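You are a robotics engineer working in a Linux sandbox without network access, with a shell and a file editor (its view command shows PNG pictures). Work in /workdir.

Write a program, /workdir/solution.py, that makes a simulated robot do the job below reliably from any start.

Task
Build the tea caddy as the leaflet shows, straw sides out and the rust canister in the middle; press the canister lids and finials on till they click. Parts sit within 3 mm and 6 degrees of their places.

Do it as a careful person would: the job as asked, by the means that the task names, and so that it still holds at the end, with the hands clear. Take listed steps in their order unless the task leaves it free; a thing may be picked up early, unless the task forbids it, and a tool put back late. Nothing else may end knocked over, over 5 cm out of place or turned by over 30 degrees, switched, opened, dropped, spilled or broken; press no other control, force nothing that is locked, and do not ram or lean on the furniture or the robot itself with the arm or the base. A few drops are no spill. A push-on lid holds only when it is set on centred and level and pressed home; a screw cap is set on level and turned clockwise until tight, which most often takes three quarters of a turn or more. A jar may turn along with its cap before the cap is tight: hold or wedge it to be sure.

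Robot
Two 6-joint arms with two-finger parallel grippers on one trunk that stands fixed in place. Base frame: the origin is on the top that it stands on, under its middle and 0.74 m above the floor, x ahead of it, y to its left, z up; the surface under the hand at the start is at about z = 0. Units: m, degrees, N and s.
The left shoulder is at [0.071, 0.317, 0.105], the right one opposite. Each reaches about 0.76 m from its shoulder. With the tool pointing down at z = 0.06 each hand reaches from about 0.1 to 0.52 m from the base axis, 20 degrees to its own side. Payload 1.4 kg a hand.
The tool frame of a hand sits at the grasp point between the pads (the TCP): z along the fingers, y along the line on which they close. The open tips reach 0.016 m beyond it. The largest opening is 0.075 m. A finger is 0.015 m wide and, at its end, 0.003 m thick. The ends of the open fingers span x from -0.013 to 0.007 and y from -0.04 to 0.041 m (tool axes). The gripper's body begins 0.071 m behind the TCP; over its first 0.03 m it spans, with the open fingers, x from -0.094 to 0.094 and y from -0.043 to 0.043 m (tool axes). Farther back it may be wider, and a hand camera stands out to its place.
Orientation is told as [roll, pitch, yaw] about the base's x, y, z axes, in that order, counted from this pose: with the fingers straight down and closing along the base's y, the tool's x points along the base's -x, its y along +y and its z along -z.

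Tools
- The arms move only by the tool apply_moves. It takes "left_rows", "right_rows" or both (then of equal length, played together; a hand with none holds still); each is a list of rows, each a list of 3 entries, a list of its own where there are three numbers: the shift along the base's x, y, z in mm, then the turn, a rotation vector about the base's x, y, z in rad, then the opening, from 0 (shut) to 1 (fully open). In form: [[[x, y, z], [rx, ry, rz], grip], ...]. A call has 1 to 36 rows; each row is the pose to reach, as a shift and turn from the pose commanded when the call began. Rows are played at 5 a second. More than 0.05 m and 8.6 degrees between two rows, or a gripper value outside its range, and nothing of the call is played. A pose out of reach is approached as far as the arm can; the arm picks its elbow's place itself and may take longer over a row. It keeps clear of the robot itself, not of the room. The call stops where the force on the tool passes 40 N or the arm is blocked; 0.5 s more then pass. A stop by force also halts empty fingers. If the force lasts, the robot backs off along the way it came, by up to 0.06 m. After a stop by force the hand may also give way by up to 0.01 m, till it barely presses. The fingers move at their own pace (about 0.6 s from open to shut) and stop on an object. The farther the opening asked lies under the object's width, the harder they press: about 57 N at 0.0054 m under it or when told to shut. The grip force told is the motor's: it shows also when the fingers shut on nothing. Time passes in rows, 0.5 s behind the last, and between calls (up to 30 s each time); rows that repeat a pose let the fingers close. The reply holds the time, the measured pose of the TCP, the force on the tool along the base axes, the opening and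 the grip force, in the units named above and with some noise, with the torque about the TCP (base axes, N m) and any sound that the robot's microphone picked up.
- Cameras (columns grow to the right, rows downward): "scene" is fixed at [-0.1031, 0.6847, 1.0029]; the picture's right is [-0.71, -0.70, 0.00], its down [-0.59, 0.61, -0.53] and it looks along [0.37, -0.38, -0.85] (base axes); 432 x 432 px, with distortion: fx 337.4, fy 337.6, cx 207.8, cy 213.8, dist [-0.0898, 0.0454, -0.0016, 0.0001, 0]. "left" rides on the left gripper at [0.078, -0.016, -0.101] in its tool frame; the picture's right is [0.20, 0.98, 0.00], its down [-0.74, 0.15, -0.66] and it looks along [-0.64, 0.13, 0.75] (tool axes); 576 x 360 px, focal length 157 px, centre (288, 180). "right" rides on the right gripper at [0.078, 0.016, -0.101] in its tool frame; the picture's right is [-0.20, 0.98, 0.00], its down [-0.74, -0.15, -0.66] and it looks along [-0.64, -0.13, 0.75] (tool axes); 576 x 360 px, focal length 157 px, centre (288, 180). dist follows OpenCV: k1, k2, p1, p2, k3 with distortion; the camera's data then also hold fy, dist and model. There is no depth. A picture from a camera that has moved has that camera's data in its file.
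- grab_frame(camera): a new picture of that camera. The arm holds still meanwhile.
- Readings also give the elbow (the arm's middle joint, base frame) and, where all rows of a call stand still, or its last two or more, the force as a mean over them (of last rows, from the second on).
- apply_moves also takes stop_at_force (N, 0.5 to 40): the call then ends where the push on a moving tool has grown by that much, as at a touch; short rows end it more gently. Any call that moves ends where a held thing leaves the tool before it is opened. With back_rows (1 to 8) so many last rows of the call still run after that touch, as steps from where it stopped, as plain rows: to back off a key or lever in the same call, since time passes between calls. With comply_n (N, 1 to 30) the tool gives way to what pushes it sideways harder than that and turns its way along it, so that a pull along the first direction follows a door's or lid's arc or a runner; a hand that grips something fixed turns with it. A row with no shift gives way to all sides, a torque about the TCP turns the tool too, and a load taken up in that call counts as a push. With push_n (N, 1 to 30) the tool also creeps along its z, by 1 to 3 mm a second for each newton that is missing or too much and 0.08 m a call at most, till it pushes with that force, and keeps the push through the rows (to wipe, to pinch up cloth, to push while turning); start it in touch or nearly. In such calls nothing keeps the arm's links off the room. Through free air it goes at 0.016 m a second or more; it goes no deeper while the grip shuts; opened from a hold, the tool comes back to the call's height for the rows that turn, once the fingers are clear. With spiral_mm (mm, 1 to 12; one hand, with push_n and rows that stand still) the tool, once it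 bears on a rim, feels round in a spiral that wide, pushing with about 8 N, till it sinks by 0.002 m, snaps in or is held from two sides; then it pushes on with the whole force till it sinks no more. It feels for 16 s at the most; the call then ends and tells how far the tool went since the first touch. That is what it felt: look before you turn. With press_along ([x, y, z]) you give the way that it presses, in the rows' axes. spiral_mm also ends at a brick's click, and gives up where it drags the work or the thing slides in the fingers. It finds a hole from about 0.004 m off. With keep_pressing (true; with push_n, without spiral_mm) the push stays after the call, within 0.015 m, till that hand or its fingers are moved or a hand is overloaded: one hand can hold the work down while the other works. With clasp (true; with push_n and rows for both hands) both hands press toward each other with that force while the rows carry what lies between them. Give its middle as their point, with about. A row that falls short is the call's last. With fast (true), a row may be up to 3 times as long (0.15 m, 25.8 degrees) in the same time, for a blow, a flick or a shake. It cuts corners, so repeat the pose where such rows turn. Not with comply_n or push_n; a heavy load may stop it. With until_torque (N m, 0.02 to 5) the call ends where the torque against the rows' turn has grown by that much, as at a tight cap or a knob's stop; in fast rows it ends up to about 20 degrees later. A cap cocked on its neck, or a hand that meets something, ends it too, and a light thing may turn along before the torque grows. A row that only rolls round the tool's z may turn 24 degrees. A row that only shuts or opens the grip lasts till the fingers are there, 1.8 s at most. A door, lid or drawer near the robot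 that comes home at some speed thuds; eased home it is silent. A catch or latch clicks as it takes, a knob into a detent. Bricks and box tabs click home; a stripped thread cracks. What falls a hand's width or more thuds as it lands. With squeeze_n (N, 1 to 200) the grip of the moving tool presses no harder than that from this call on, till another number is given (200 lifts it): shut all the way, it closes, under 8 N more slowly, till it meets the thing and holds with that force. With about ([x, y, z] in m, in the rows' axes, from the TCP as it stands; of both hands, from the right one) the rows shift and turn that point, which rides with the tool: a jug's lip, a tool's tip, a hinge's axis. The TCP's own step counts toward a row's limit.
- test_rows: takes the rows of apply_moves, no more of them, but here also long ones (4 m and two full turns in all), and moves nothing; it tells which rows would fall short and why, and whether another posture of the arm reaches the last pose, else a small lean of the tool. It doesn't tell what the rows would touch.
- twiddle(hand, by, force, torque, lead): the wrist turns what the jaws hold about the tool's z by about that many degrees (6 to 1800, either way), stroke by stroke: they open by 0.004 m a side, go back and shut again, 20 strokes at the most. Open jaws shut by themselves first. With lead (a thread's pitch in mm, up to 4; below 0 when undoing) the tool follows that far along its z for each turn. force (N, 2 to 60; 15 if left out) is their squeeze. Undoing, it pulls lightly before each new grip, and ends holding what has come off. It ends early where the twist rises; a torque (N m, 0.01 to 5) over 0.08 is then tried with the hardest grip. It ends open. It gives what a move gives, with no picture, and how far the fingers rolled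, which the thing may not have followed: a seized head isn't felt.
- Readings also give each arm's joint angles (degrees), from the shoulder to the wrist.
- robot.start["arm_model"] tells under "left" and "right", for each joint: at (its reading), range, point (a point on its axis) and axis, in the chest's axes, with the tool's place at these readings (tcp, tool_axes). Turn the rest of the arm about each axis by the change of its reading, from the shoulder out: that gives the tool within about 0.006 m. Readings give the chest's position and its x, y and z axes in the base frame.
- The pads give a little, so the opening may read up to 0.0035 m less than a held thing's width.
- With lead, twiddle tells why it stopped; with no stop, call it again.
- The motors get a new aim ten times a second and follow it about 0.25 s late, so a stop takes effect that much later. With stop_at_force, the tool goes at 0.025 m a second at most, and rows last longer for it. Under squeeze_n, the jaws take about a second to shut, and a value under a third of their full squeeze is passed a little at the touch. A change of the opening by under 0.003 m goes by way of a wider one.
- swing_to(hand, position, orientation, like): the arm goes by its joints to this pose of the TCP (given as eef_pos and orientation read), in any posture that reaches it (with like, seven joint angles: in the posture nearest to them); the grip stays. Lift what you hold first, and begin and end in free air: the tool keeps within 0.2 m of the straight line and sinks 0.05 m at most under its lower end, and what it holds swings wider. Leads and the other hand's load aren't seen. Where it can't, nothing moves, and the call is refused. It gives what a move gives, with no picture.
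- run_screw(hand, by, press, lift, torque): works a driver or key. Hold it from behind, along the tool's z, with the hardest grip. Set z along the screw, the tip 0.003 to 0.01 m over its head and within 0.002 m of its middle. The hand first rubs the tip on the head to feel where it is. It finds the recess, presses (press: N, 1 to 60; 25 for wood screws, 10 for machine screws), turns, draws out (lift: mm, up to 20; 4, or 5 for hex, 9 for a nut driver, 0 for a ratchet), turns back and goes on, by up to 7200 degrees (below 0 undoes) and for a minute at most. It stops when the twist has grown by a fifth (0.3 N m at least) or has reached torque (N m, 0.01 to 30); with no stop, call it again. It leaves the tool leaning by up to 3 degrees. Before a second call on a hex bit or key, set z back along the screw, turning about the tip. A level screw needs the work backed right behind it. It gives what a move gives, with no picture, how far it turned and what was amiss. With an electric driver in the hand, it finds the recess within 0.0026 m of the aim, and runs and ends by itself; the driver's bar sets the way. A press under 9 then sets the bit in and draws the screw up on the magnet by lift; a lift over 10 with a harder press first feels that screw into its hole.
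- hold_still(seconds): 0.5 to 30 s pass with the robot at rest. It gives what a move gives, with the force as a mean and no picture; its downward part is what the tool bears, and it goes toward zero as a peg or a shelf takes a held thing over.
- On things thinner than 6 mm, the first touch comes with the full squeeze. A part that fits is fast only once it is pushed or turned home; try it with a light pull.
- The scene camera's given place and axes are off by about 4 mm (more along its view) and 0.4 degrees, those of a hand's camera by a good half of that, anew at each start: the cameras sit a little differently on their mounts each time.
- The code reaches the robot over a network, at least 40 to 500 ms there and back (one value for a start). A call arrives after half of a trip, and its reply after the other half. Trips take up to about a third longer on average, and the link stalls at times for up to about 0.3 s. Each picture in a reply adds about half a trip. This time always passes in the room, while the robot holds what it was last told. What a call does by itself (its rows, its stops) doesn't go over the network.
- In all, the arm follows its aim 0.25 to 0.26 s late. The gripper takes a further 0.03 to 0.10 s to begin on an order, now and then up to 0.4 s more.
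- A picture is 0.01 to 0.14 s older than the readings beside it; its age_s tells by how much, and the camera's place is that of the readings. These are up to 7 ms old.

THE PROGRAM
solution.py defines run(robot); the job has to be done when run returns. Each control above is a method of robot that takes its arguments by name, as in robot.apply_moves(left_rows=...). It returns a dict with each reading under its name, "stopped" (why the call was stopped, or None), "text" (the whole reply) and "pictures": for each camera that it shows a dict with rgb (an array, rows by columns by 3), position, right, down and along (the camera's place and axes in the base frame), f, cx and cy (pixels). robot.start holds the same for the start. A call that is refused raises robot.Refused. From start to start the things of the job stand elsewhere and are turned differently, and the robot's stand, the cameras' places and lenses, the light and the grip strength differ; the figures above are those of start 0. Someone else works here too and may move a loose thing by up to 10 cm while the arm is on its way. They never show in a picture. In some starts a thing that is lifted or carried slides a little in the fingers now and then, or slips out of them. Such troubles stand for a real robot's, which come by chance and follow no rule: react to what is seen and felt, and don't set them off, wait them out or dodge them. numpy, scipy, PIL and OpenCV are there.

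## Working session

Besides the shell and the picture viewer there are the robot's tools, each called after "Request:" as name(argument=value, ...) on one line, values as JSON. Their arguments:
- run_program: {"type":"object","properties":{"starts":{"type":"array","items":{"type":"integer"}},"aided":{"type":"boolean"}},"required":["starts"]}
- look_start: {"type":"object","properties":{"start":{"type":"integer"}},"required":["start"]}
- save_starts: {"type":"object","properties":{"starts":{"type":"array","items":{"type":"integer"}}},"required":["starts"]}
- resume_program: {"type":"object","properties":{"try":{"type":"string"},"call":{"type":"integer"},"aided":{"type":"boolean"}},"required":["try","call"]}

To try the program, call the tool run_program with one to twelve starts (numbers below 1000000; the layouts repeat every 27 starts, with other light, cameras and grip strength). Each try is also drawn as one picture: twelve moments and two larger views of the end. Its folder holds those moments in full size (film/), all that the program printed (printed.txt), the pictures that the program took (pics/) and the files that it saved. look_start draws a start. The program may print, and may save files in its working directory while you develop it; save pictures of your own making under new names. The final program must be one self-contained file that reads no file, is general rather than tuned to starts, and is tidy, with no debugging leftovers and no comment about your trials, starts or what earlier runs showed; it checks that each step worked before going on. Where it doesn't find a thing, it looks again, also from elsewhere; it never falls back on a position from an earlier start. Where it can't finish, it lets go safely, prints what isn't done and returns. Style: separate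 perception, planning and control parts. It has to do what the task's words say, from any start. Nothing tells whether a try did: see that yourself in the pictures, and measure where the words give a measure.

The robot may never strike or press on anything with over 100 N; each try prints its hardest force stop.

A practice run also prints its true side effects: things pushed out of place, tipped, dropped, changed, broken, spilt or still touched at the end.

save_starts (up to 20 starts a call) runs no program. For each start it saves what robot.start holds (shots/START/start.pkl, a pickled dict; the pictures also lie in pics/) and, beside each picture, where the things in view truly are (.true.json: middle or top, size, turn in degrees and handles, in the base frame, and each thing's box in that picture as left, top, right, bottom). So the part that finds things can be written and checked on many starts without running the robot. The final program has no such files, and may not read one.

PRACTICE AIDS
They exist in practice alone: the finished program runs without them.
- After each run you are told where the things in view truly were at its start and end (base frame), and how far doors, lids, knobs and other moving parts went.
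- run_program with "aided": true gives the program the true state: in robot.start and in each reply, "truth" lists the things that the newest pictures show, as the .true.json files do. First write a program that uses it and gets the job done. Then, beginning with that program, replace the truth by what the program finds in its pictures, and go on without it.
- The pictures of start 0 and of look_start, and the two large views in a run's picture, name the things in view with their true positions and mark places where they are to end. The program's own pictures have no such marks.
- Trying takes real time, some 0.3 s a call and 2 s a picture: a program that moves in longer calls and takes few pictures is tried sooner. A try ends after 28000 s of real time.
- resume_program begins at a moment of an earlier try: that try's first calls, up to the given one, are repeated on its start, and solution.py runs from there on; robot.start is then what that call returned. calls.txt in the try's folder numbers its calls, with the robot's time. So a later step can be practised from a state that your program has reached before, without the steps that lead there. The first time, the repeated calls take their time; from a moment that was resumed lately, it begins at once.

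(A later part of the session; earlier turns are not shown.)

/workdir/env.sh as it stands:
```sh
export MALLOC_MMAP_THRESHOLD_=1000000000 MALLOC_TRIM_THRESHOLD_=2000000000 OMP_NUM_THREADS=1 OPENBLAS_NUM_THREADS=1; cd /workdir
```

```bash
. /workdir/env.sh; ls; ls src; wc -l src/*; cat /tmp/runner.py; cat solution.py | head -30
```

```text
built_v8.py
dev
env.sh
pics
runs
shots
solution.py
src
src_v2
src_v3
src_v4
src_v5
src_v6
src_v7
src_v8
start0
stats.py
v
vr.py
vv.py
a_base.py
b_shapes.py
b_thekinds.py
c_kin.py
d_see.py
e_scene.py
f_find.py
g_room.py
h_plan.py
i_arm.py
j_hands.py
k_job.py
   268 src/a_base.py
    82 src/b_shapes.py
    97 src/b_thekinds.py
    71 src/c_kin.py
   199 src/d_see.py
   295 src/e_scene.py
   270 src/f_find.py
   141 src/g_room.py
   322 src/h_plan.py
   175 src/i_arm.py
   256 src/j_hands.py
   256 src/k_job.py
  2432 total
import sys; sys.path.insert(0,'/workdir/dev'); import tr
def run(robot): tr.start(robot)
import sys; sys.path.insert(0,'/workdir/dev')
import tr
def run(robot): tr.start(robot, tr.slipping(['rust canister','canister lid','post','panel','collar','finial','finial','sunburst lid'], tr.lenient))
```

```bash
. /workdir/env.sh; cat src/f_find.py
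```

```text
# =============================================================================
# Perception: finding things whose place is not known
# =============================================================================

class Search:
    """Looks for shapes in pictures, on this side of the walls, leaving out the pixels that known things account for."""

    def __init__(self, pictures, known=(), walls=(), low=(-0.05, -0.45), high=(0.85, 0.9)):
        self.walls, self.low, self.span = walls, np.array(low), np.subtract(high, low)
        self.placed, self.views, self.doubtful = [], [], []
        for picture in pictures:
            grid = np.stack(np.meshgrid(*(np.arange(0.5, n, 2) for n in picture.extent)), -1)
            rays = picture.rays(grid).reshape(-1, 3) @ picture.camera[:3, :3].T
            self.views.append((picture, rays, (picture.image.sum(-1) > 43).astype(np.float32)))
            self.mask(self.views[-1], picture.own)
        self.account_for([(thing.pose, thing.shape) for thing in known])

    @staticmethod
    def mask(view, placed):
        picture, rays, free = view
        hidden = (cast(picture.camera[:3, 3], rays, placed)[3] >= 0).reshape(picture.extent[::-1] // 2).astype(np.uint8)
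        hidden = cv2.resize(hidden, tuple(picture.extent), interpolation=cv2.INTER_NEAREST)
        free[cv2.dilate(hidden, np.ones((3, 3))) > 0] = 0

    def account_for(self, placed):
        self.placed += placed
        for view in self.views:
            self.mask(view, placed)

    def plan(self, images, height, cell):
        """What the pictures agree on in a level plane, seen from above."""
        total, weight, cells = 0, 0, np.ceil(self.span / cell).astype(int)
        x, y = np.meshgrid(*(low + cell * np.arange(n, dtype=np.float32) for low, n in zip(self.low, cells)))
        plane = np.array([[cell, 0, self.low[0]], [0, cell, self.low[1]], [0, 0, height], [0, 0, 1]])
        for (picture, _, free), image in zip(self.views, images):
            lens = np.array([[picture.focal, 0, picture.middle[0]], [0, picture.focal, picture.middle[1]], [0, 0, 1]])
            warped = cv2.warpPerspective(np.dstack([image * free, free]), lens @ inverse(picture.camera)[:3] @ plane,
                                         tuple(cells), flags=cv2.INTER_LINEAR | cv2.WARP_INVERSE_MAP)
            offsets = [np.float32(c - eye) for c, eye in zip((x, y, height), picture.camera[:3, 3])]
            ahead = sum(offset * float(axis) for offset, axis in zip(offsets, picture.camera[:3, 2]))
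            near = (ahead > 0.02) * 0.09 / np.maximum(sum(offset ** 2 for offset in offsets), 0.04)
            total, weight = total + near * warped[..., 0], weight + near * warped[..., 1]
        return (total / (weight + 0.1)).astype(np.float32)

    def guesses(self, shape, rest, count, floor=0.0):
        """The poses where the shape's cross-sections best match what is seen, with their scores."""
        cell = max(0.0025, shape.radius / 40)
        images = [picture.likeness(rest.stuffs or {solid.stuff for solid in shape.solids}) for picture, _, _ in self.views]
        plans = [self.plan(images, floor + level, cell) for level in rest.levels]
        reach = int((shape.radius + size(apply(rest.pose, shape.centre)[:2])) / cell + 5)
        grid = np.stack(np.meshgrid(*[np.arange(-reach, reach + 1) * cell] * 2), -1)
        scores = np.zeros((len(rest.yaws), *plans[0].shape), np.float32)
        for score, yaw in zip(scores, rest.yaws):
            for level, plan in zip(rest.levels, plans):
                local = apply(inverse(upright(yaw=yaw) @ rest.pose), np.dstack([grid, np.full(grid.shape[:2], level)]))
                distance = np.min([solid.distance(local) for solid in shape.solids], 0) / cell
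                inside, around = distance < 0.45, (distance > 1.6) & (distance < 4.4)
                kernel = (inside / inside.sum() - around / around.sum()) / len(plans)
                score += cv2.filter2D(plan, -1, kernel.astype(np.float32), borderType=cv2.BORDER_CONSTANT)
        best, yaws, found = scores.max(0), scores.argmax(0), []
        places = self.low + cell * np.dstack(np.indices(best.shape)[::-1])
        for wall, _ in self.walls:
            best[(places - wall[:2, 3]) @ wall[:2, 0] > 0] = 0
        while len(found) < count and best.max() > 0.1:
            row, column = np.unravel_index(best.argmax(), best.shape)
            found.append((float(best.max()), upright(*places[row, column], floor, rest.yaws[yaws[row, column]]) @ rest.pose))
            cv2.circle(best, (int(column), int(row)), int(np.clip(0.6 * shape.radius, 0.012, 0.04) / cell), 0, -1)
        return found

    def test(self, shape, pose, spread):
        """Settles a guess on the nearest pictures. Gives how well its edges show there, and the better pose."""
        sights = []
        for picture, _, _ in sorted(self.views, key=lambda view: size(view[0].camera[:3, 3] - pose[:3, 3])):
            view = inverse(picture.camera) @ pose
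            spot = apply(view, shape.centre)
            if len(sights) < 5 and picture.shows(spot, -0.9 * shape.radius / size(spot) * picture.focal):
                outline = Outline(picture, picture.camera, [(pose, shape)] + self.placed + picture.own, 0)
                sights += [(outline, view)] if outline.bold.sum() >= 8 else []
        if len(sights) < min(2, len(self.views)):
            return 0.0, pose
        doubt = covariance(pose, spread)
        step, score = grope(sights, doubt, max(outline.blur(view, doubt) for outline, view in sights), 300)
        return score, pose @ stepped(step)

    def candidates(self, kind, rests, count, floor=0.0):
        """Tested guesses for a kind of thing, as (score, kind, pose). It is less likely to have fallen over than to stand."""
        found, radius = [], kind.shape.radius
        for rest in rests:
            twist = min(np.diff(rest.yaws)[0] / DEG, 0.4 / radius) if len(rest.yaws) > 1 else 0.1
            for _, guess in self.guesses(kind.shape, rest, count, floor):
                score, pose = self.test(kind.shape, guess, spreads(radius / MM / 25 + 2.5, 0.5, 0.3, twist))
                found.append((score - 0.15 * (rest is not kind.rests[0]), kind, pose))
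        return found

    def share_out(self, wanted):
        """Finds the wanted kinds (one entry for each thing), which compete for what is seen. Gives their candidates."""
        wanted, found = list(wanted), []
        for least, fallen, spare in ((0.62, False, 3), (0.55, True, 5), (0.42, True, 10)):
            tested = [candidate for kind in dict.fromkeys(wanted) for candidate in
                      self.candidates(kind, kind.rests if fallen else kind.rests[:1], wanted.count(kind) + spare)]
            self.tested = tested
            self.doubtful = []
            for score, kind, pose in sorted(tested, key=lambda candidate: -candidate[0]):
                if kind in wanted and not overlaps(pose, kind.shape, self.placed):
                    if score < least * kind.clarity:
                        self.doubtful.append(pose[:2, 3])
                        continue
                    wanted.remove(kind)
                    found.append((score, kind, pose))
                    self.account_for([(pose, kind.shape)])
        return found


class Rummage(Search):
    """Looks for a shape that may lie anyhow, by where its stuffs explain the pictures better than the known things do."""

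    def __init__(self, shape, *arguments):
        super().__init__(*arguments)
        self.shape, self.draws, skin = shape, np.random.default_rng(0), []
        for eye in shape.centre + 5 * shape.radius * unit(self.draws.normal(size=(60, 3))):
            rays = unit(shape.centre + shape.radius * self.draws.uniform(-1, 1, (60, 3)) - eye)
            depth, stuff, normal, owner = cast(eye, rays, [(np.eye(4), shape)])
            skin += list(np.c_[eye + rays * depth[:, None], normal, stuff][owner == 0])
        skin = self.draws.permutation(skin)[:240]
        self.points, self.normals, self.stuffs = skin[:, :3], skin[:, 3:6], skin[:, 6].astype(int)
        self.clues = [(picture, rays, *self.evidence(picture, rays)) for picture, rays, _ in self.views]

    def evidence(self, picture, rays):
        """How much more every second pixel looks like each stuff than like what is expected there; and the depth of that."""
        image = cv2.resize(picture.image, None, fx=0.5, fy=0.5, interpolation=cv2.INTER_AREA)
        depth, expected = (a.reshape(image.shape[:2]) for a in cast(picture.camera[:3, 3], rays, self.placed + picture.own)[:2])
        hues, tints = tint_of(image)[..., :2], TINTS[:, None, None, :2]
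        shares = np.clip((hues * tints).sum(-1) / ((tints ** 2).sum(-1) + 1e-6), 0.55, 1.15)
        misses = np.linalg.norm(hues - shares[..., None] * tints, axis=-1)
        near = [cv2.dilate(np.uint8(expected == stuff), np.ones((3, 3))) for stuff in range(len(TINTS))]
        gains = np.minimum((np.where(near, misses, 1).min(0) - misses) / 0.12, 1.5 - misses / 0.15).clip(-1, 1)
        gains[DARK] = 0
        return gains * ((image.sum(-1) > 43) & ~np.isin(expected, (PAPER, DARK))), depth

    def explains(self, poses, count=240):
        """How much of the pictures each pose explains, judged at so many points of the shape's skin."""
        total, turned = 0, poses[:, :3, :3].transpose(0, 2, 1)
        points, normals = self.points[:count] @ turned + poses[:, None, :3, 3], self.normals[:count] @ turned
        for picture, _, gains, depth in self.clues:
            spots = apply(inverse(picture.camera), points)
            reach = np.sqrt(np.einsum("ijk,ijk->ij", spots, spots))
            facing = np.einsum("ijk,ijk->ij", normals, picture.camera[:3, 3] - points) / reach
            column, row = np.moveaxis(picture.project(spots).clip(0, picture.extent - 1).astype(int) // 2, -1, 0)
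            shown = (facing > 0) & picture.shows(spots) & (reach < depth[row, column] + 3 * MM)
            share = 0.1 * (gains[self.stuffs[:count], row, column] * facing * shown / reach.clip(0.08) ** 2).mean(1)
            total = total + share / (1 + share.clip(0))
        lowest = points[..., 2].min(1)
        return total / len(self.clues) - 10 * abs(lowest - lowest.clip(0, 0.1))

    def seeds(self, count):
        """Random poses, on or a little above the table, that put some point of the shape on a pixel that looks like it."""
        draws, found = self.draws, np.zeros((0, 4, 4))
        for picture, rays, gains, _ in self.clues:
            eye = picture.camera[:3, 3]
            hits = eye[:2] + rays[:, :2] * (0.03 - eye[2]) / rays[:, 2:].clip(max=-1e-3) - self.low
            odds = gains[np.unique(self.stuffs)].max(0).clip(0).ravel() ** 2 * ((hits > 0) & (hits < self.span)).all(1)
            if odds.any():
                spin = draws.normal(size=(count, 4))
                spin[::3, :2] = 0
                poses = stepped(np.c_[np.zeros((count, 3)), Rotation.from_quat(spin).as_rotvec()])
                anchors = poses[:, :3, :3] @ self.points[draws.integers(len(self.points), size=count), :, None]
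                heights = draws.choice([0, 0, 0.02, 0.1], count) * draws.random(count) ** 0.3 - (poses[:, 2, :3] @ self.points.T).min(1)
                rays = rays[draws.choice(len(rays), count, p=odds / odds.sum())]
                poses[:, :3, 3] = eye + rays * (heights[:, None] + anchors[:, 2] - eye[2]) / rays[:, 2:] - anchors[..., 0]
                found = np.concatenate([found, poses])
        return found

    def climb(self, poses):
        """The best few of these poses, from at least three places, after they have crept uphill."""
        scores, centre = self.explains(poses, 40), frame(place=self.shape.centre)
        for keep, stride, count in ((160, 0.3, 60), (60, 0.2, 120), (30, 0.1, 240), (12, 0.05, 240)):
            poses = poses[np.argsort(-scores)[:2000]]
            places = (poses @ centre)[:, :3, 3]
            betters = np.tril(np.linalg.norm(places - places[:, None], axis=-1) < self.shape.radius, -1).sum(1)
            poses = poses[np.argsort(betters >= keep / 3, kind="stable")[:keep]]
            for _ in range(6):
                steps = self.draws.normal(size=(len(poses), 20, 6)) * np.repeat([self.shape.radius / 2, 1], 3)
                steps *= np.linspace(0, stride, 20)[:, None]
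                tries = poses[:, None] @ centre @ stepped(steps.reshape(-1, 6)).reshape(-1, 20, 4, 4) @ inverse(centre)
                tried = self.explains(tries.reshape(-1, 4, 4), count).reshape(-1, 20)
                poses, scores = tries[np.arange(len(poses)), tried.argmax(1)], tried.max(1)
        return poses

    def best(self, clarity, level):
        """A pose that fits plainly better than the level one, else that, which may be None. The right way up is the likelier."""
        poses, best = self.seeds(30000 // len(self.clues)), (-np.inf, None)
        if level is not None:
            best = self.test(self.shape, level, IN_RACK)[0] + 0.5 * self.explains(level[None])[0] + 0.1, level
        flip = frame(turn([np.pi, 0, 0]), (0, 0, 2 * self.shape.hull[0].centre[2]))
        for pose in self.climb(poses) if len(poses) else ():
            for way in (pose, pose @ flip):
                edges, way = self.test(self.shape, way, ASKEW)
                share = self.explains(way[None])[0]
                trace("   edges %.2f share %.2f %s z %s y %s" % (edges, share, apply(way, self.shape.centre) / MM, way[:3, 2], way[:3, 1]))
                if edges > 0.42 * clarity and share > max(0.045, 0.65 * clarity - edges) and not overlaps(way, self.shape, self.placed):
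                    best = max(best, (edges + 0.5 * share + 0.3 * min(way[2, 2], 0), way), key=lambda found: found[0])
        return best[1]


def piled(root, pile):
    """A kind for a thing with others riding on it. Whoever moved it is taken to have turned it by less than a right angle."""
    yaws = yaw_of(root.pose) / DEG + np.arange(-80, 81, 5)
    shape = as_one([(inverse(root.pose) @ thing.pose, thing.shape) for thing in pile])
    rests = [Rest([15], yaws)] + [Rest([63], yaws, stuffs={PAPER})] * (root.kind is RACKS)
    return Kind(root.kind.name, shape, rests[::-1], clarity=0.7)


def whereabouts(thing, pile, *sources):
    """The pose of a lost thing, its deviations and what it rides on, by the sources of a search; or None."""
    kind, search = piled(thing, pile) if len(pile) > 1 else thing.kind, Search(*sources)
    score, _, pose = (search.share_out([kind]) or [(0, None, None)])[0]
    trace("level score %.2f" % score)
    if thing.parent and not score:
        edges, still = search.test(thing.shape, thing.pose, spreads(1, 1, 1, 1))
        if edges > 0.4:
            return still, IN_RACK, thing.parent
    if kind is thing.kind and len(kind.grips) and score < 0.62 * kind.clarity:
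        askew = Rummage(kind.shape, *sources).best(kind.clarity, pose)
        if askew is not pose:
            return askew, ASKEW, None
    return (pose, ON_TABLE, None) if score else None


def share_seen(pictures, things, thing, part, stuff):
    """What share of the part of a thing that should be of one stuff has the hue of another."""
    points, found = apply(thing.pose, thing.shape.balls[:, :3]), []
    for picture in pictures:
        eye, spots = picture.camera[:3, 3], apply(inverse(picture.camera), points)
        _, stuffs, _, owner = cast(eye, unit(points - eye), [(other.pose, other.shape) for other in things] + picture.own)
        chosen = picture.shows(spots) & (stuffs == part) & (owner == things.index(thing))
        tints = sample(picture.tint, picture.project(spots))[chosen, :2]
        found += list(tints @ unit(TINTS[stuff, :2]) > 0.94 * np.hypot(np.linalg.norm(tints, axis=1), 0.04))
    return sum(found) / (len(found) + 20)


def room_around(pose, shape, placed):
    """The least distance between a shape and others."""
    points, least = apply(pose, shape.balls[:, :3]), 1.0
    for other_pose, other in placed:
        if size(apply(pose, shape.centre) - apply(other_pose, other.centre)) < shape.radius + other.radius + 0.06:
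            local = apply(inverse(other_pose), points)
            least = min(least, *((solid.distance(local) - shape.balls[:, 3]).min() for solid in other.hull))
    return least


def overlaps(pose, shape, placed):
    return room_around(pose, shape, placed) < -8 * MM


def wall_beyond(pictures, start):
    """Follows the table along the x axis of a pose to where it turns dark. Gives the pose there, or None."""
    steps = np.arange(0, 0.6, 0.005)
    points, total, count = apply(start, [[(x, y, 0) for y in np.linspace(-0.1, 0.1, 9)] for x in steps]), 0, 0
    for picture in pictures:
        spots = apply(inverse(picture.camera), points)
        rays = unit(points - picture.camera[:3, 3]).reshape(-1, 3)
        free = picture.shows(spots) & (cast(picture.camera[:3, 3], rays, picture.own)[3] < 0).reshape(len(steps), -1)
        total, count = total + (free * sample(picture.image, picture.project(spots)).mean(-1)).sum(1), count + free.sum(1)
    light = total / np.maximum(count, 1)
    lit = np.flatnonzero(light > 0.6 * np.percentile(light, 90))
    if len(lit) and (count[lit[-1]:] > 0).sum() > 8:
        return start @ upright(steps[lit[-1]])
    return None
```

```bash
. /workdir/env.sh; cat src/k_job.py; cat src/j_hands.py
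```

```text
# =============================================================================
# The job
# =============================================================================

VIEWS = [("left", posture) for posture in (
    (-90, -20, 100, 80, 40, 80), (-60, -10, 110, 70, 50, 100), (-40, -10, 90, 80, 40, 100), (-40, -20, 120, 80, 50, 80),
    (20, -20, 100, 80, 100, 50), (50, -30, 100, 70, 100, -100), (-20, 10, 90, 80, 130, -80), (-70, -20, 100, 80, 70, -80))] \
    + [("right", posture) for posture in (
        (20, 0, 90, 80, 40, 20), (-60, 0, 100, 80, 40, 100), (-30, -30, 110, 70, 60, -90), (70, -10, 100, 80, 130, -100))]
ELSEWHERE = np.array([(0.45, 0.0), (0.4, 0.5), (0.4, -0.3), (0.62, 0.25), (0.2, 0.1), (0.2, 0.6)])
LARGE = [LEAFLETS, COLLARS, SUNBURSTS, FULL_RACKS]
SMALL = CANISTERS + [CAPS] * 3 + [POSTS] * 4 + [FINIALS] * 4


class Job(Builder):
    PATIENCE = 16

    def __init__(self, robot):
        super().__init__(robot)
        self.pictures, self.plinth, self.steps = [], None, None
        self.lost, self.errand, self.whim, self.draws = [], None, 0, np.random.default_rng(0)
        self.trouble = Trouble("the part does not get to its place")

    def refit(self):
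        """Fits the arms' errors and all places anew to the pictures of the survey; if an arm goes astray, in another order."""
        pictures, astray = self.pictures, []
        for _ in range(4):
            for hand in astray:
                hand.forget()
                pictures = sorted(pictures, key=lambda picture: picture.hand is hand and self.draws.random())
            self.scene.distrust_hands()
            for thing in self.scene.things:
                self.scene.put(thing, thing.pose, ON_TABLE)
            self.scene.review(pictures)
            astray = [hand for hand in self.scene.hands.values()
                      if sum(picture.agreement for picture in pictures if picture.hand is hand) < 0]
            if not astray:
                break
            trace("astray %s" % [hand.side for hand in astray])

    def missing(self, kinds):
        kinds = list(kinds)
        for thing in self.scene.things:
            if thing.kind in kinds:
                kinds.remove(thing.kind)
        return kinds

    def find(self, kinds):
        """Looks for those of these kinds that are still missing. Gives the spots that need a closer look."""
        if not self.missing(kinds):
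            return []
        search = Search(self.pictures, self.scene.things, self.scene.walls)
        for _, kind, pose in search.share_out(self.missing(kinds)):
            self.scene.put(Thing(kind), pose, ON_TABLE)
        self.refit()
        return search.doubtful

    def take_bearings(self):
        """Finds the plinth, by which the arms' errors are first measured, then the leaflet and the walls."""
        plinth = Thing(PLINTHS)
        guesses = [(*guess, picture) for picture in self.pictures
                   for guess in Search([picture]).guesses(PLINTH, PLINTHS.rests[0], 2)]
        for _, pose, first in sorted(guesses, key=lambda guess: -guess[0]):
            first.hand.forget()
            self.scene.distrust_hands()
            self.scene.put(plinth, pose, spreads(12, 0.05, 0.03, 5))
            self.scene.review([first] + self.pictures)
            self.refit()
            if sum(picture.agreement > 0 for picture in self.pictures) > 2:
                self.plinth = plinth
                self.find([LEAFLETS])
                return self.find_walls()
        self.scene.things = []
        for picture in self.pictures:
            picture.hand.forget()
        self.scene.review(self.pictures)

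    def find_walls(self):
        """One wall is taken to stand right behind the leaflet's prop; the one beside it is looked for."""
        for thing in self.scene.things:
            if thing.kind is LEAFLETS:
                walls = [thing.pose @ upright(0.19), wall_beyond(self.pictures, thing.pose @ upright(-0.3, 0.3, 0, np.pi / 2))]
                self.scene.walls = [(pose, WALL) for pose in walls if pose is not None]

    def view_from(self, arm, posture):
        """A list with the picture from this posture, or an empty one if there is no way there."""
        if arm.hand.pose[2, 3] < 0.14:
            arm.rise(0.17)
        try:
            arm.travel(posture, [(np.eye(4), CLUTTER)])
        except Lost:
            raise
        except Trouble as trouble:
            trace("skip view %s" % trouble)
            return []
        return [self.look(arm)]

    def views_of(self, spot, count):
        for arm in self.arms.values():
            arm.rise(0.15)
        arm = min(self.arms.values(), key=lambda arm: size(spot - arm.hand.chain.foot) - 0.15 * bool(arm.load))
        self.make_way(arm)
        postures = viewpoints(arm.room([(np.eye(4), CLUTTER)]), np.r_[spot, 0], count, self.draws)
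        return [picture for posture in postures for picture in self.view_from(arm, posture)]

    def survey(self):
        for side, posture in VIEWS:
            self.pictures += self.view_from(self.arms[side], np.array(posture) * DEG)
            if len(self.pictures) >= 4 and not self.plinth:
                self.take_bearings()
        if not self.plinth:
            raise Hopeless("the plinth is nowhere to be seen")
        self.scene.things = [self.plinth]
        self.refit()
        doubtful = self.find(LARGE) + self.find(SMALL)
        for spot in ELSEWHERE:
            if self.missing(LARGE + SMALL):
                trace("looking again for %s" % [kind.name for kind in self.missing(LARGE + SMALL)])
                for place in doubtful[:1] + [spot]:
                    self.pictures += self.views_of(place, 2)
                doubtful = self.find(LARGE) + self.find(SMALL)
        self.find_walls()
        rack = next((thing for thing in self.scene.things if thing.kind is FULL_RACKS), None)
        if rack is None:
            raise Hopeless("the rack of panels is nowhere to be seen")
        rack.kind, rack.shape = RACKS, RACK
        for kind, pose in SLOTS:
            self.scene.put(Thing(kind), rack.pose @ pose, IN_RACK, rack)
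        self.read_colours()
        self.steps, self.scene.stands = caddy(self.plinth, rack)
        trace("found %d" % len(self.scene.things))

    def read_colours(self):
        """Tells the canisters apart, and each panel's straw side from its back, by hue alone."""
        share = functools.cache(functools.partial(share_seen, self.pictures, self.scene.things))
        canisters = [thing for thing in self.scene.things if thing.kind in CANISTERS]
        kinds = max(itertools.permutations(CANISTERS), key=lambda kinds: sum(
            share(thing, thing.shape.hull[0].stuff, kind.shape.hull[0].stuff) for thing, kind in zip(canisters, kinds)))
        for thing, kind in zip(canisters, kinds):
            trace("recoloured" * (thing.kind is not kind))
            thing.kind, thing.shape = kind, kind.shape
        for thing in self.scene.things:
            if thing.kind in PANELS.values() and share(thing, BACK, TEAL) > share(thing, TEAL, TEAL) + 0.04:
                trace("flipped")
                self.scene.put(thing, thing.pose @ upright(yaw=np.pi), IN_RACK, thing.parent)

    def look_for(self, thing):
        """Finds a thing again that is not where it was: near there first, then farther afield."""
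        scene, spot, pictures = self.scene, thing.pose[:2, 3], []
        pile = scene.riding_on(thing) or [thing]
        scene.things = [other for other in scene.things if other not in pile]
        try:
            for place, span, count in [(spot, 0.14, 3), (spot, 0.25, 3)] + [(place, 0.5, 2) for place in ELSEWHERE]:
                pictures += self.views_of(place, count)
                found = pictures and whereabouts(thing, pile, pictures, scene.things, scene.walls, place - span, place + span)
                if found:
                    scene.things += pile
                    scene.put(thing, *found)
                    scene.review(pictures, pile)
                    trace("found again %s at %s z %s from %s %s" % (thing.kind.name, thing.pose[:3, 3] / MM, thing.pose[:3, 2], spot / MM, "ASKEW" * (found[1] is ASKEW)))
                    return
        finally:
            scene.things += [other for other in pile if other not in scene.things]
        raise Hopeless("the " + thing.kind.name + " is nowhere to be seen")

    def put_aside(self, arm):
        """Frees a hand by setting what it holds on a stand or on the open table."""
        arm.rise(0.15)
        for seat in itertools.islice(stops(self.scene, arm.load, [arm.side]), 60):
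            if best_spin(self.scene, arm.load, seat) is not None:
                return self.set_down(arm, seat)
        raise Trouble("no place for the " + arm.load.kind.name)

    def advance(self, seats):
        """Makes one move towards filling these seats."""
        if self.lost:
            self.look_for(self.lost[-1])
            self.lost.pop()
            return
        for arm in self.arms.values():
            if arm.load:
                seat, self.errand = self.errand, None
                return self.set_down(arm, seat) if seat else self.put_aside(arm)
        trace("checkpoint", self)
        astray = [seat for seat in seats if seat.part]
        used = [seat.part for _, others in self.steps for seat in others]
        things = [thing for thing in self.scene.things if thing not in used and any(thing.kind is seat.kind for seat in seats)]
        things, seats = ([astray[0].part], astray[:1]) if astray else (things, seats)
        move = plan(self.scene, things, seats, self.whim, self.draws)
        trace("move", self, move)
        if move is None:
            raise Trouble("neither hand can bring the part to its place")
        self.take(move)
        self.errand = move.seat
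        for seat in astray[:1]:
            seat.part = None

    def build(self):
        for _, seats in self.steps:
            while not all(seat.done for seat in seats):
                self.fill_one([seat for seat in seats if not seat.done])
        trace("checkpoint", self)

    def fill_one(self, seats):
        """Goes on, in spite of troubles, until one more of these seats is filled."""
        self.whim = 0
        for _ in range(self.PATIENCE):
            errand = self.errand
            try:
                self.advance(seats)
            except Hopeless:
                raise
            except Lost as lost:
                trace("TROUBLE %s" % lost)
                self.lost += [lost.thing] * (lost.thing not in self.lost)
                self.errand, self.trouble = errand, lost
            except Trouble as trouble:
                trace("TROUBLE %s" % trouble)
                self.whim, self.trouble = self.whim + 1, trouble
            if any(seat.done for seat in seats):
                return
        raise self.trouble

    def clear_away(self):
        """Puts down what is held, and takes both hands clear."""
        for arm in sorted(self.arms.values(), key=lambda arm: arm.hand.pose[2, 3]):
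            for action in (self.put_aside, self.lower, self.lift_clear, self.park):
                with contextlib.suppress(Trouble):
                    if arm.load or action in (self.lift_clear, self.park):
                        action(arm)

    def lower(self, arm):
        """Sets what a hand holds on whatever is beneath it."""
        while arm.hand.pose[2, 3] > 0.015 and arm.force[2] < 5:
            arm.slide(raised(arm.hand.pose, -0.005), free=False)
        self.release(arm)

    def lift_clear(self, arm):
        arm.rise(0.17)

    def left_undone(self):
        return [name for name, seats in self.steps if not all(seat.done for seat in seats)] if self.steps else ["everything"]


def run(robot):
    job = Job(robot)
    try:
        job.survey()
        job.build()
    except Trouble as trouble:
        print("Cannot go on:", trouble)
    job.clear_away()
    undone = dict.fromkeys(job.left_undone())
    print("Not done: " + ", ".join(undone) if undone else "The tea caddy is built.")


# =============================================================================
# Control: taking parts and setting them down
# =============================================================================

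PARKED = np.array([(swing, lift, elbow, 82, 90, 0) for lift, elbow in ((-25, 60), (10, 48)) for swing in (-70, -40, -120, -10)]) * DEG


class Builder:
    """Takes parts, sets them down and presses them home, looking before and after each."""

    def __init__(self, robot):
        self.scene = Scene(robot.start)
        self.arms = {side: Arm(robot, self.scene, side) for side in self.scene.hands}

    def look(self, arm):
        """Takes a picture and fits the scene to it. A held thing whose pattern has moved may have slid in the fingers."""
        scene, picture = self.scene, arm.look()
        scene.locate(picture)
        slid = arm.load and not arm.load.edge_on and not picture.repeats(arm.snapshot, picture.owners(picture.own, 1) == 0)
        if slid:
            scene.loosen(arm.load, in_grip(0.15, 0, 0.8, 0.8, 0.15), arm.hand.hanging)
        if not arm.load:
            scene.observe(picture, [arm.hand.gripper])
        scene.observe(picture)
        if slid and arm.load.seen and arm.load.surprise > 6:
            scene.loosen(arm.load, in_grip(0.4, 0, 3, 3, 0.3), arm.hand.hanging)
            scene.fit(picture, arm.load, arm.load.quality - 0.03)
            trace("slid far")
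        if not slid or arm.load.seen is not False:
            arm.snapshot = picture
        picture.slid = slid
        return picture

    def confirm(self, arm, thing):
        """Looks whether a thing, and what the hand holds, are about where they are thought to be."""
        scene, picture, root = self.scene, self.look(arm), thing.root
        for spread in (in_grip(0.5, 0.1, 4, 4, 0.3), in_grip(3, 0.1, 10, 15, 1)):
            if arm.snapshot is not picture:
                if scene.retry(picture, arm.load, arm.load, spread, arm.hand.hanging):
                    arm.snapshot = picture
                trace("slipped? %s" % arm.load.seen)
        if root is arm.load:
            return
        pile = scene.riding_on(root)
        for loose, spread in ((root, spreads(3, 0, 0, 1.5)), (root, spreads(10, 0, 0, 5)), (arm.hand, spreads(3, 3, 1, 1))):
            if scene.missed(root):
                plainest = max((thing for thing in pile if thing.seen is False), key=lambda thing: thing.showing)
                if scene.retry(picture, plainest, loose, spread):
                    scene.observe(picture, pile)
                trace("shifted? %s %s" % (root.kind.name, not scene.missed(root)))
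        if scene.missed(root) and scene.gone(picture, root):
            raise Lost(root)

    def park(self, arm, extra=()):
        """Draws an arm up and swings it aside, as far as the room allows."""
        for posture in PARKED[np.argsort(-np.minimum(arm.room(extra).clearance(PARKED), 0.028), kind="stable")]:
            with contextlib.suppress(Trouble):
                return size(arm.hand.angles - posture) < 0.2 or arm.travel(posture)

    def make_way(self, arm, *tools):
        """Parks the other arm clear of where this one is, and of where it will be with its tool at or above these poses."""
        postures = [arm.room().lofted(arm.hand.angles_for(tool)[0][0], tool[2, 3] + more) for tool in tools for more in (0, 0.11)]
        for other in self.arms.values():
            if other is not arm and not other.load:
                self.park(other, [piece for angles in [arm.hand.angles, *postures] for piece in body_of(arm.hand, angles)])

    def take(self, move):
        arm, thing, grip, width = self.arms[move.side], move.thing, move.grip, move.width
        hand, stood = arm.hand, thing.pose

        def tool(height):
            return withdrawn(off_the_table(thing.pose @ grip), height, stood)

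        self.make_way(arm, tool(0))
        arm.reach(tool(Options.RISE), 0.125)
        arm.grip(width + 2 * Options.BERTH)
        self.confirm(arm, thing)
        trace("above", self, arm, thing, hand.pose)
        arm.reach(tool(Options.RISE))
        self.confirm(arm, thing)
        trace("take", self, arm, thing, tool(Options.RISE))
        arm.settle(tool(Options.RISE), 2 * MM)
        arm.slide(tool(0.002))
        self.confirm(arm, thing)
        trace("take0", self, arm, thing, tool(0))
        arm.settle(tool(0), 1.1 * MM)
        arm.grip(width + 2 * Options.GAP)
        arm.settle(tool(0), 1.1 * MM, tries=2)
        if size(gap(hand.pose, tool(0))[:3]) > 8 * MM:
            raise Trouble("the " + arm.side + " hand cannot get at the " + thing.kind.name)
        arm.grip(0)
        trace("gripped", self, arm, thing, tool(0))
        if not max(width - 5 * MM, 0.4 * width) < hand.width < width + 2 * MM:
            arm.grip(width + 2 * Options.BERTH)
            raise Lost(thing if thing.seen is False and not self.scene.missed(thing.root) else thing.root)
        local = inverse(hand.pose) @ thing.pose
        across = local[:3, :3] @ grip[:3, 1]
        local = nudged(local @ grip, np.r_[0, 0, 0, np.cross(across, (0, 1, 0))])
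        local[1, 3] = 0
        self.scene.put(thing, hand.pose @ local @ inverse(grip), in_grip(0.5, 0.2, 0.4, 0.7, 0.4), hand, hand.hanging)
        arm.load, thing.width = thing, width
        arm.slide(raised(hand.pose, 0.006), 0.003, free=False)
        arm.slide(withdrawn(hand.pose, 0.02, stood), 0.006)
        if stood[2, 3] > 0.01:  # From the plinth it must come straight up, past the rods.
            arm.lift(0.06)
        self.look(arm)
        trace("lifted", self, arm, thing, hand.pose)

    def set_down(self, arm, seat):
        """Puts the held thing on a seat, lets go, and notes whether it sits there."""
        fitting = Fitting(self, arm, seat)
        if not (fitting.attempt(6) or fitting.attempt(14)):
            raise Trouble("the " + seat.kind.name + " does not go in")
        thing = seat.part = self.release(arm, seat.base, seat.deep)
        place = seat.pose @ fitting.spin
        miss = gap(place, thing.pose)
        trace("off seat", self, arm, thing, miss)
        seat.done = seat.clicks or (miss[2] if seat.deep else size(miss[:3])) < 3 * MM
        if not seat.on:
            self.scene.put(thing, nudged(place, miss * (1, 1, 0, 0, 0, 1)), ON_TABLE)
        elif seat.done:
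            play = spreads(1, 0, 0, 10)
            self.scene.put(thing, nudged(place, np.clip(miss, -play, play)), spreads(0.35, 0.15, 0.25, 1), seat.base)

    def release(self, arm, base=None, guided=False):
        """Opens the fingers, draws them off and looks where the thing is. A guided thing cannot have moved sideways."""
        thing = arm.let_go()
        arm.open_around(thing.width)
        self.scene.put(thing, thing.pose, spreads(0.6, 1, 1, 1.5) if base else spreads(1, 1, 1, 1.5), base)
        trace("opened", self, arm, thing, arm.hand.pose)
        top = (apply(thing.pose, thing.shape.balls[:, :3])[:, 2] + thing.shape.balls[:, 3]).max()
        arm.lift(max(top + 0.022 - arm.hand.pose[2, 3], 0.03))
        picture = self.look(arm)
        if thing.seen is False:
            self.scene.retry(picture, thing, thing, spreads(0.3, 6, 1, 1) if guided else spreads(3, 6, 4, 4))
        trace("left", self, arm, thing, arm.hand.pose)
        return thing


class Fitting:
    """Brings a held part down onto its seat. Where it snags, it is lifted, looked at and tried a little aside."""

    def __init__(self, builder, arm, seat):
        self.builder, self.scene, self.arm, self.seat, self.part, self.spin = builder, builder.scene, arm, seat, arm.load, None

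    def goal(self, height):
        return self.seat.entry if height > 0.03 else self.seat.pose

    def tool(self, height, peck=(0, 0, 0)):
        """The pose of the tool with the part at this height over its seat, shifted and turned by the peck."""
        return raised(self.goal(height) @ upright(*peck[:2], 0, peck[2]) @ self.spin, height) @ inverse(self.part.local)

    @property
    def height(self):
        return self.part.pose[2, 3] - (self.seat.pose @ self.spin)[2, 3]

    def check(self):
        self.builder.confirm(self.arm, self.seat.base or self.part)

    def press(self, force):
        self.arm.press(force, apply(self.part.pose, self.part.shape.centre))
        trace("press %d" % force, self.builder, self.arm, self.part, self.tool(0))

    def approach(self):
        for _ in range(3):
            self.spin = best_spin(self.scene, self.part, self.seat)
            if self.spin is None:
                raise Trouble("the " + self.part.kind.name + " is held so that it cannot be put in")
            meant = self.tool(0)
            self.builder.make_way(self.arm, meant)
            self.arm.reach(self.tool(self.seat.hover), meant[2, 3] - self.seat.pose[2, 3] + (0.11 if self.seat.on else 0.06))
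            self.check()
            trace("above", self.builder, self.arm, self.part, self.arm.hand.pose)
            if size(gap(meant, self.tool(0)) * (1, 1, 1, 0.2, 0.2, 0.2)) < 0.01:
                break
        self.arm.reach(self.tool(self.seat.hover))

    def twist(self):
        """Turns a round part by one step, since it may fit better in another turn."""
        turns = self.part.kind.turns
        costs = Options.to_set(self.scene, self.seat, [self.part], self.part).costs[self.arm.side][:, 0]
        now = abs(turns - self.spin).sum((1, 2)).argmin()
        step = min((now - 1, (now + 1) % len(turns)), key=costs.__getitem__)
        if np.isfinite(costs[step]):
            self.spin = turns[step]

    def attempt(self, tries):
        """Comes from well above and makes at most so many tries at each catch. Tells whether the part went home."""
        self.approach()
        self.arm.clicked, droop = False, self.arm.droop
        for catch in self.seat.catches:
            pecks = [Pecks(self.part.kind.feet) for _ in range(1 + self.part.kind.round)]
            for count, peck in enumerate(itertools.cycle(pecks)):
                if self.enter(catch, peck.best(), count > 0):
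                    break
                self.arm.droop = droop
                if count + 1 == tries:
                    self.arm.lift(self.seat.hover + 0.01 - self.height)
                    return False
                miss = inverse(self.goal(catch)) @ self.part.pose @ inverse(self.spin)
                peck.failed((*miss[:2, 3], yaw_of(miss)))
                if self.part.kind.round:
                    self.twist()
        if not self.seat.on:
            self.arm.slide(self.tool(0.003), 0.005)
            self.arm.slide(self.tool(-0.001), 0.002, free=False)
        self.press(0.5)
        if self.height > 2.5 * MM:  # It has come to rest early, so it has slid down in the fingers.
            trace("slid down %.1f" % (self.height / MM))
            hand = self.arm.hand
            self.scene.put(self.part, raised(self.part.pose, -self.height), in_grip(1, 0.2, 2, 2, 0.4), hand, hand.hanging)
        self.builder.look(self.arm)
        trace("seated", self.builder, self.arm, self.part, self.tool(0))
        return True

    def enter(self, catch, peck, again):
        """One try at passing a catch; after the last catch, at going home."""
        arm, free = self.arm, catch == self.seat.catches[0]
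        if again:
            self.scene.loosen(self.seat.base.root, spreads(0.3, 0, 0, 0.2))
            arm.slide(raised(arm.hand.pose, catch + 0.003 - self.height), 0.003, free=False)
        if again or free:
            arm.slide(self.tool(catch + 0.004, peck), 0.004, free)
            self.check()
            trace("entry", self.builder, arm, self.part, self.tool(catch + 0.004, peck))
        feet = apply(self.part.local @ inverse(self.spin), self.part.kind.feet)
        arm.settle(self.tool(catch + 0.003, peck), 0.8 * MM, feet, 4 if free else 1, free)
        trace("entry2", self.builder, arm, self.part, self.tool(catch + 0.003, peck))
        passed = max(catch - 0.0025, catch / 2)
        arm.slide(self.tool(catch - 0.006, peck), 0.002, free=False)
        trace("down %.1f" % (catch / MM), self.builder, arm, self.part, self.tool(catch))
        if self.height > passed and not arm.clicked:
            self.press(3)
        if self.height > passed and not arm.clicked:
            self.builder.look(arm)
            trace("stuck", self.builder, arm, self.part, self.tool(catch))
            return False
        return catch > self.seat.catches[-1] or self.go_home()

    def go_home(self):
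        arm, seat = self.arm, self.seat
        if self.height > 0.006:
            arm.slide(self.tool(0.003), 0.004, free=False)
            trace("down 3", self.builder, arm, self.part, self.tool(0))
        if self.height > 0.001 and not arm.clicked:
            arm.slide(self.tool(-0.002), 0.002, free=False)
            trace("down -2", self.builder, arm, self.part, self.tool(0))
        for force in (4, 8, 13, 19) if seat.clicks else (3, 6):
            if not arm.clicked and (seat.clicks or self.height > 1.5 * MM):
                self.press(force)
                self.scene.loosen(seat.base.root, spreads(0.3, 0, 0, 0.2))
        if seat.clicks and not arm.clicked:
            self.press(0)
        return arm.clicked if seat.clicks else self.height < max(2.5 * MM, 0.22 * seat.catches[-1])
```

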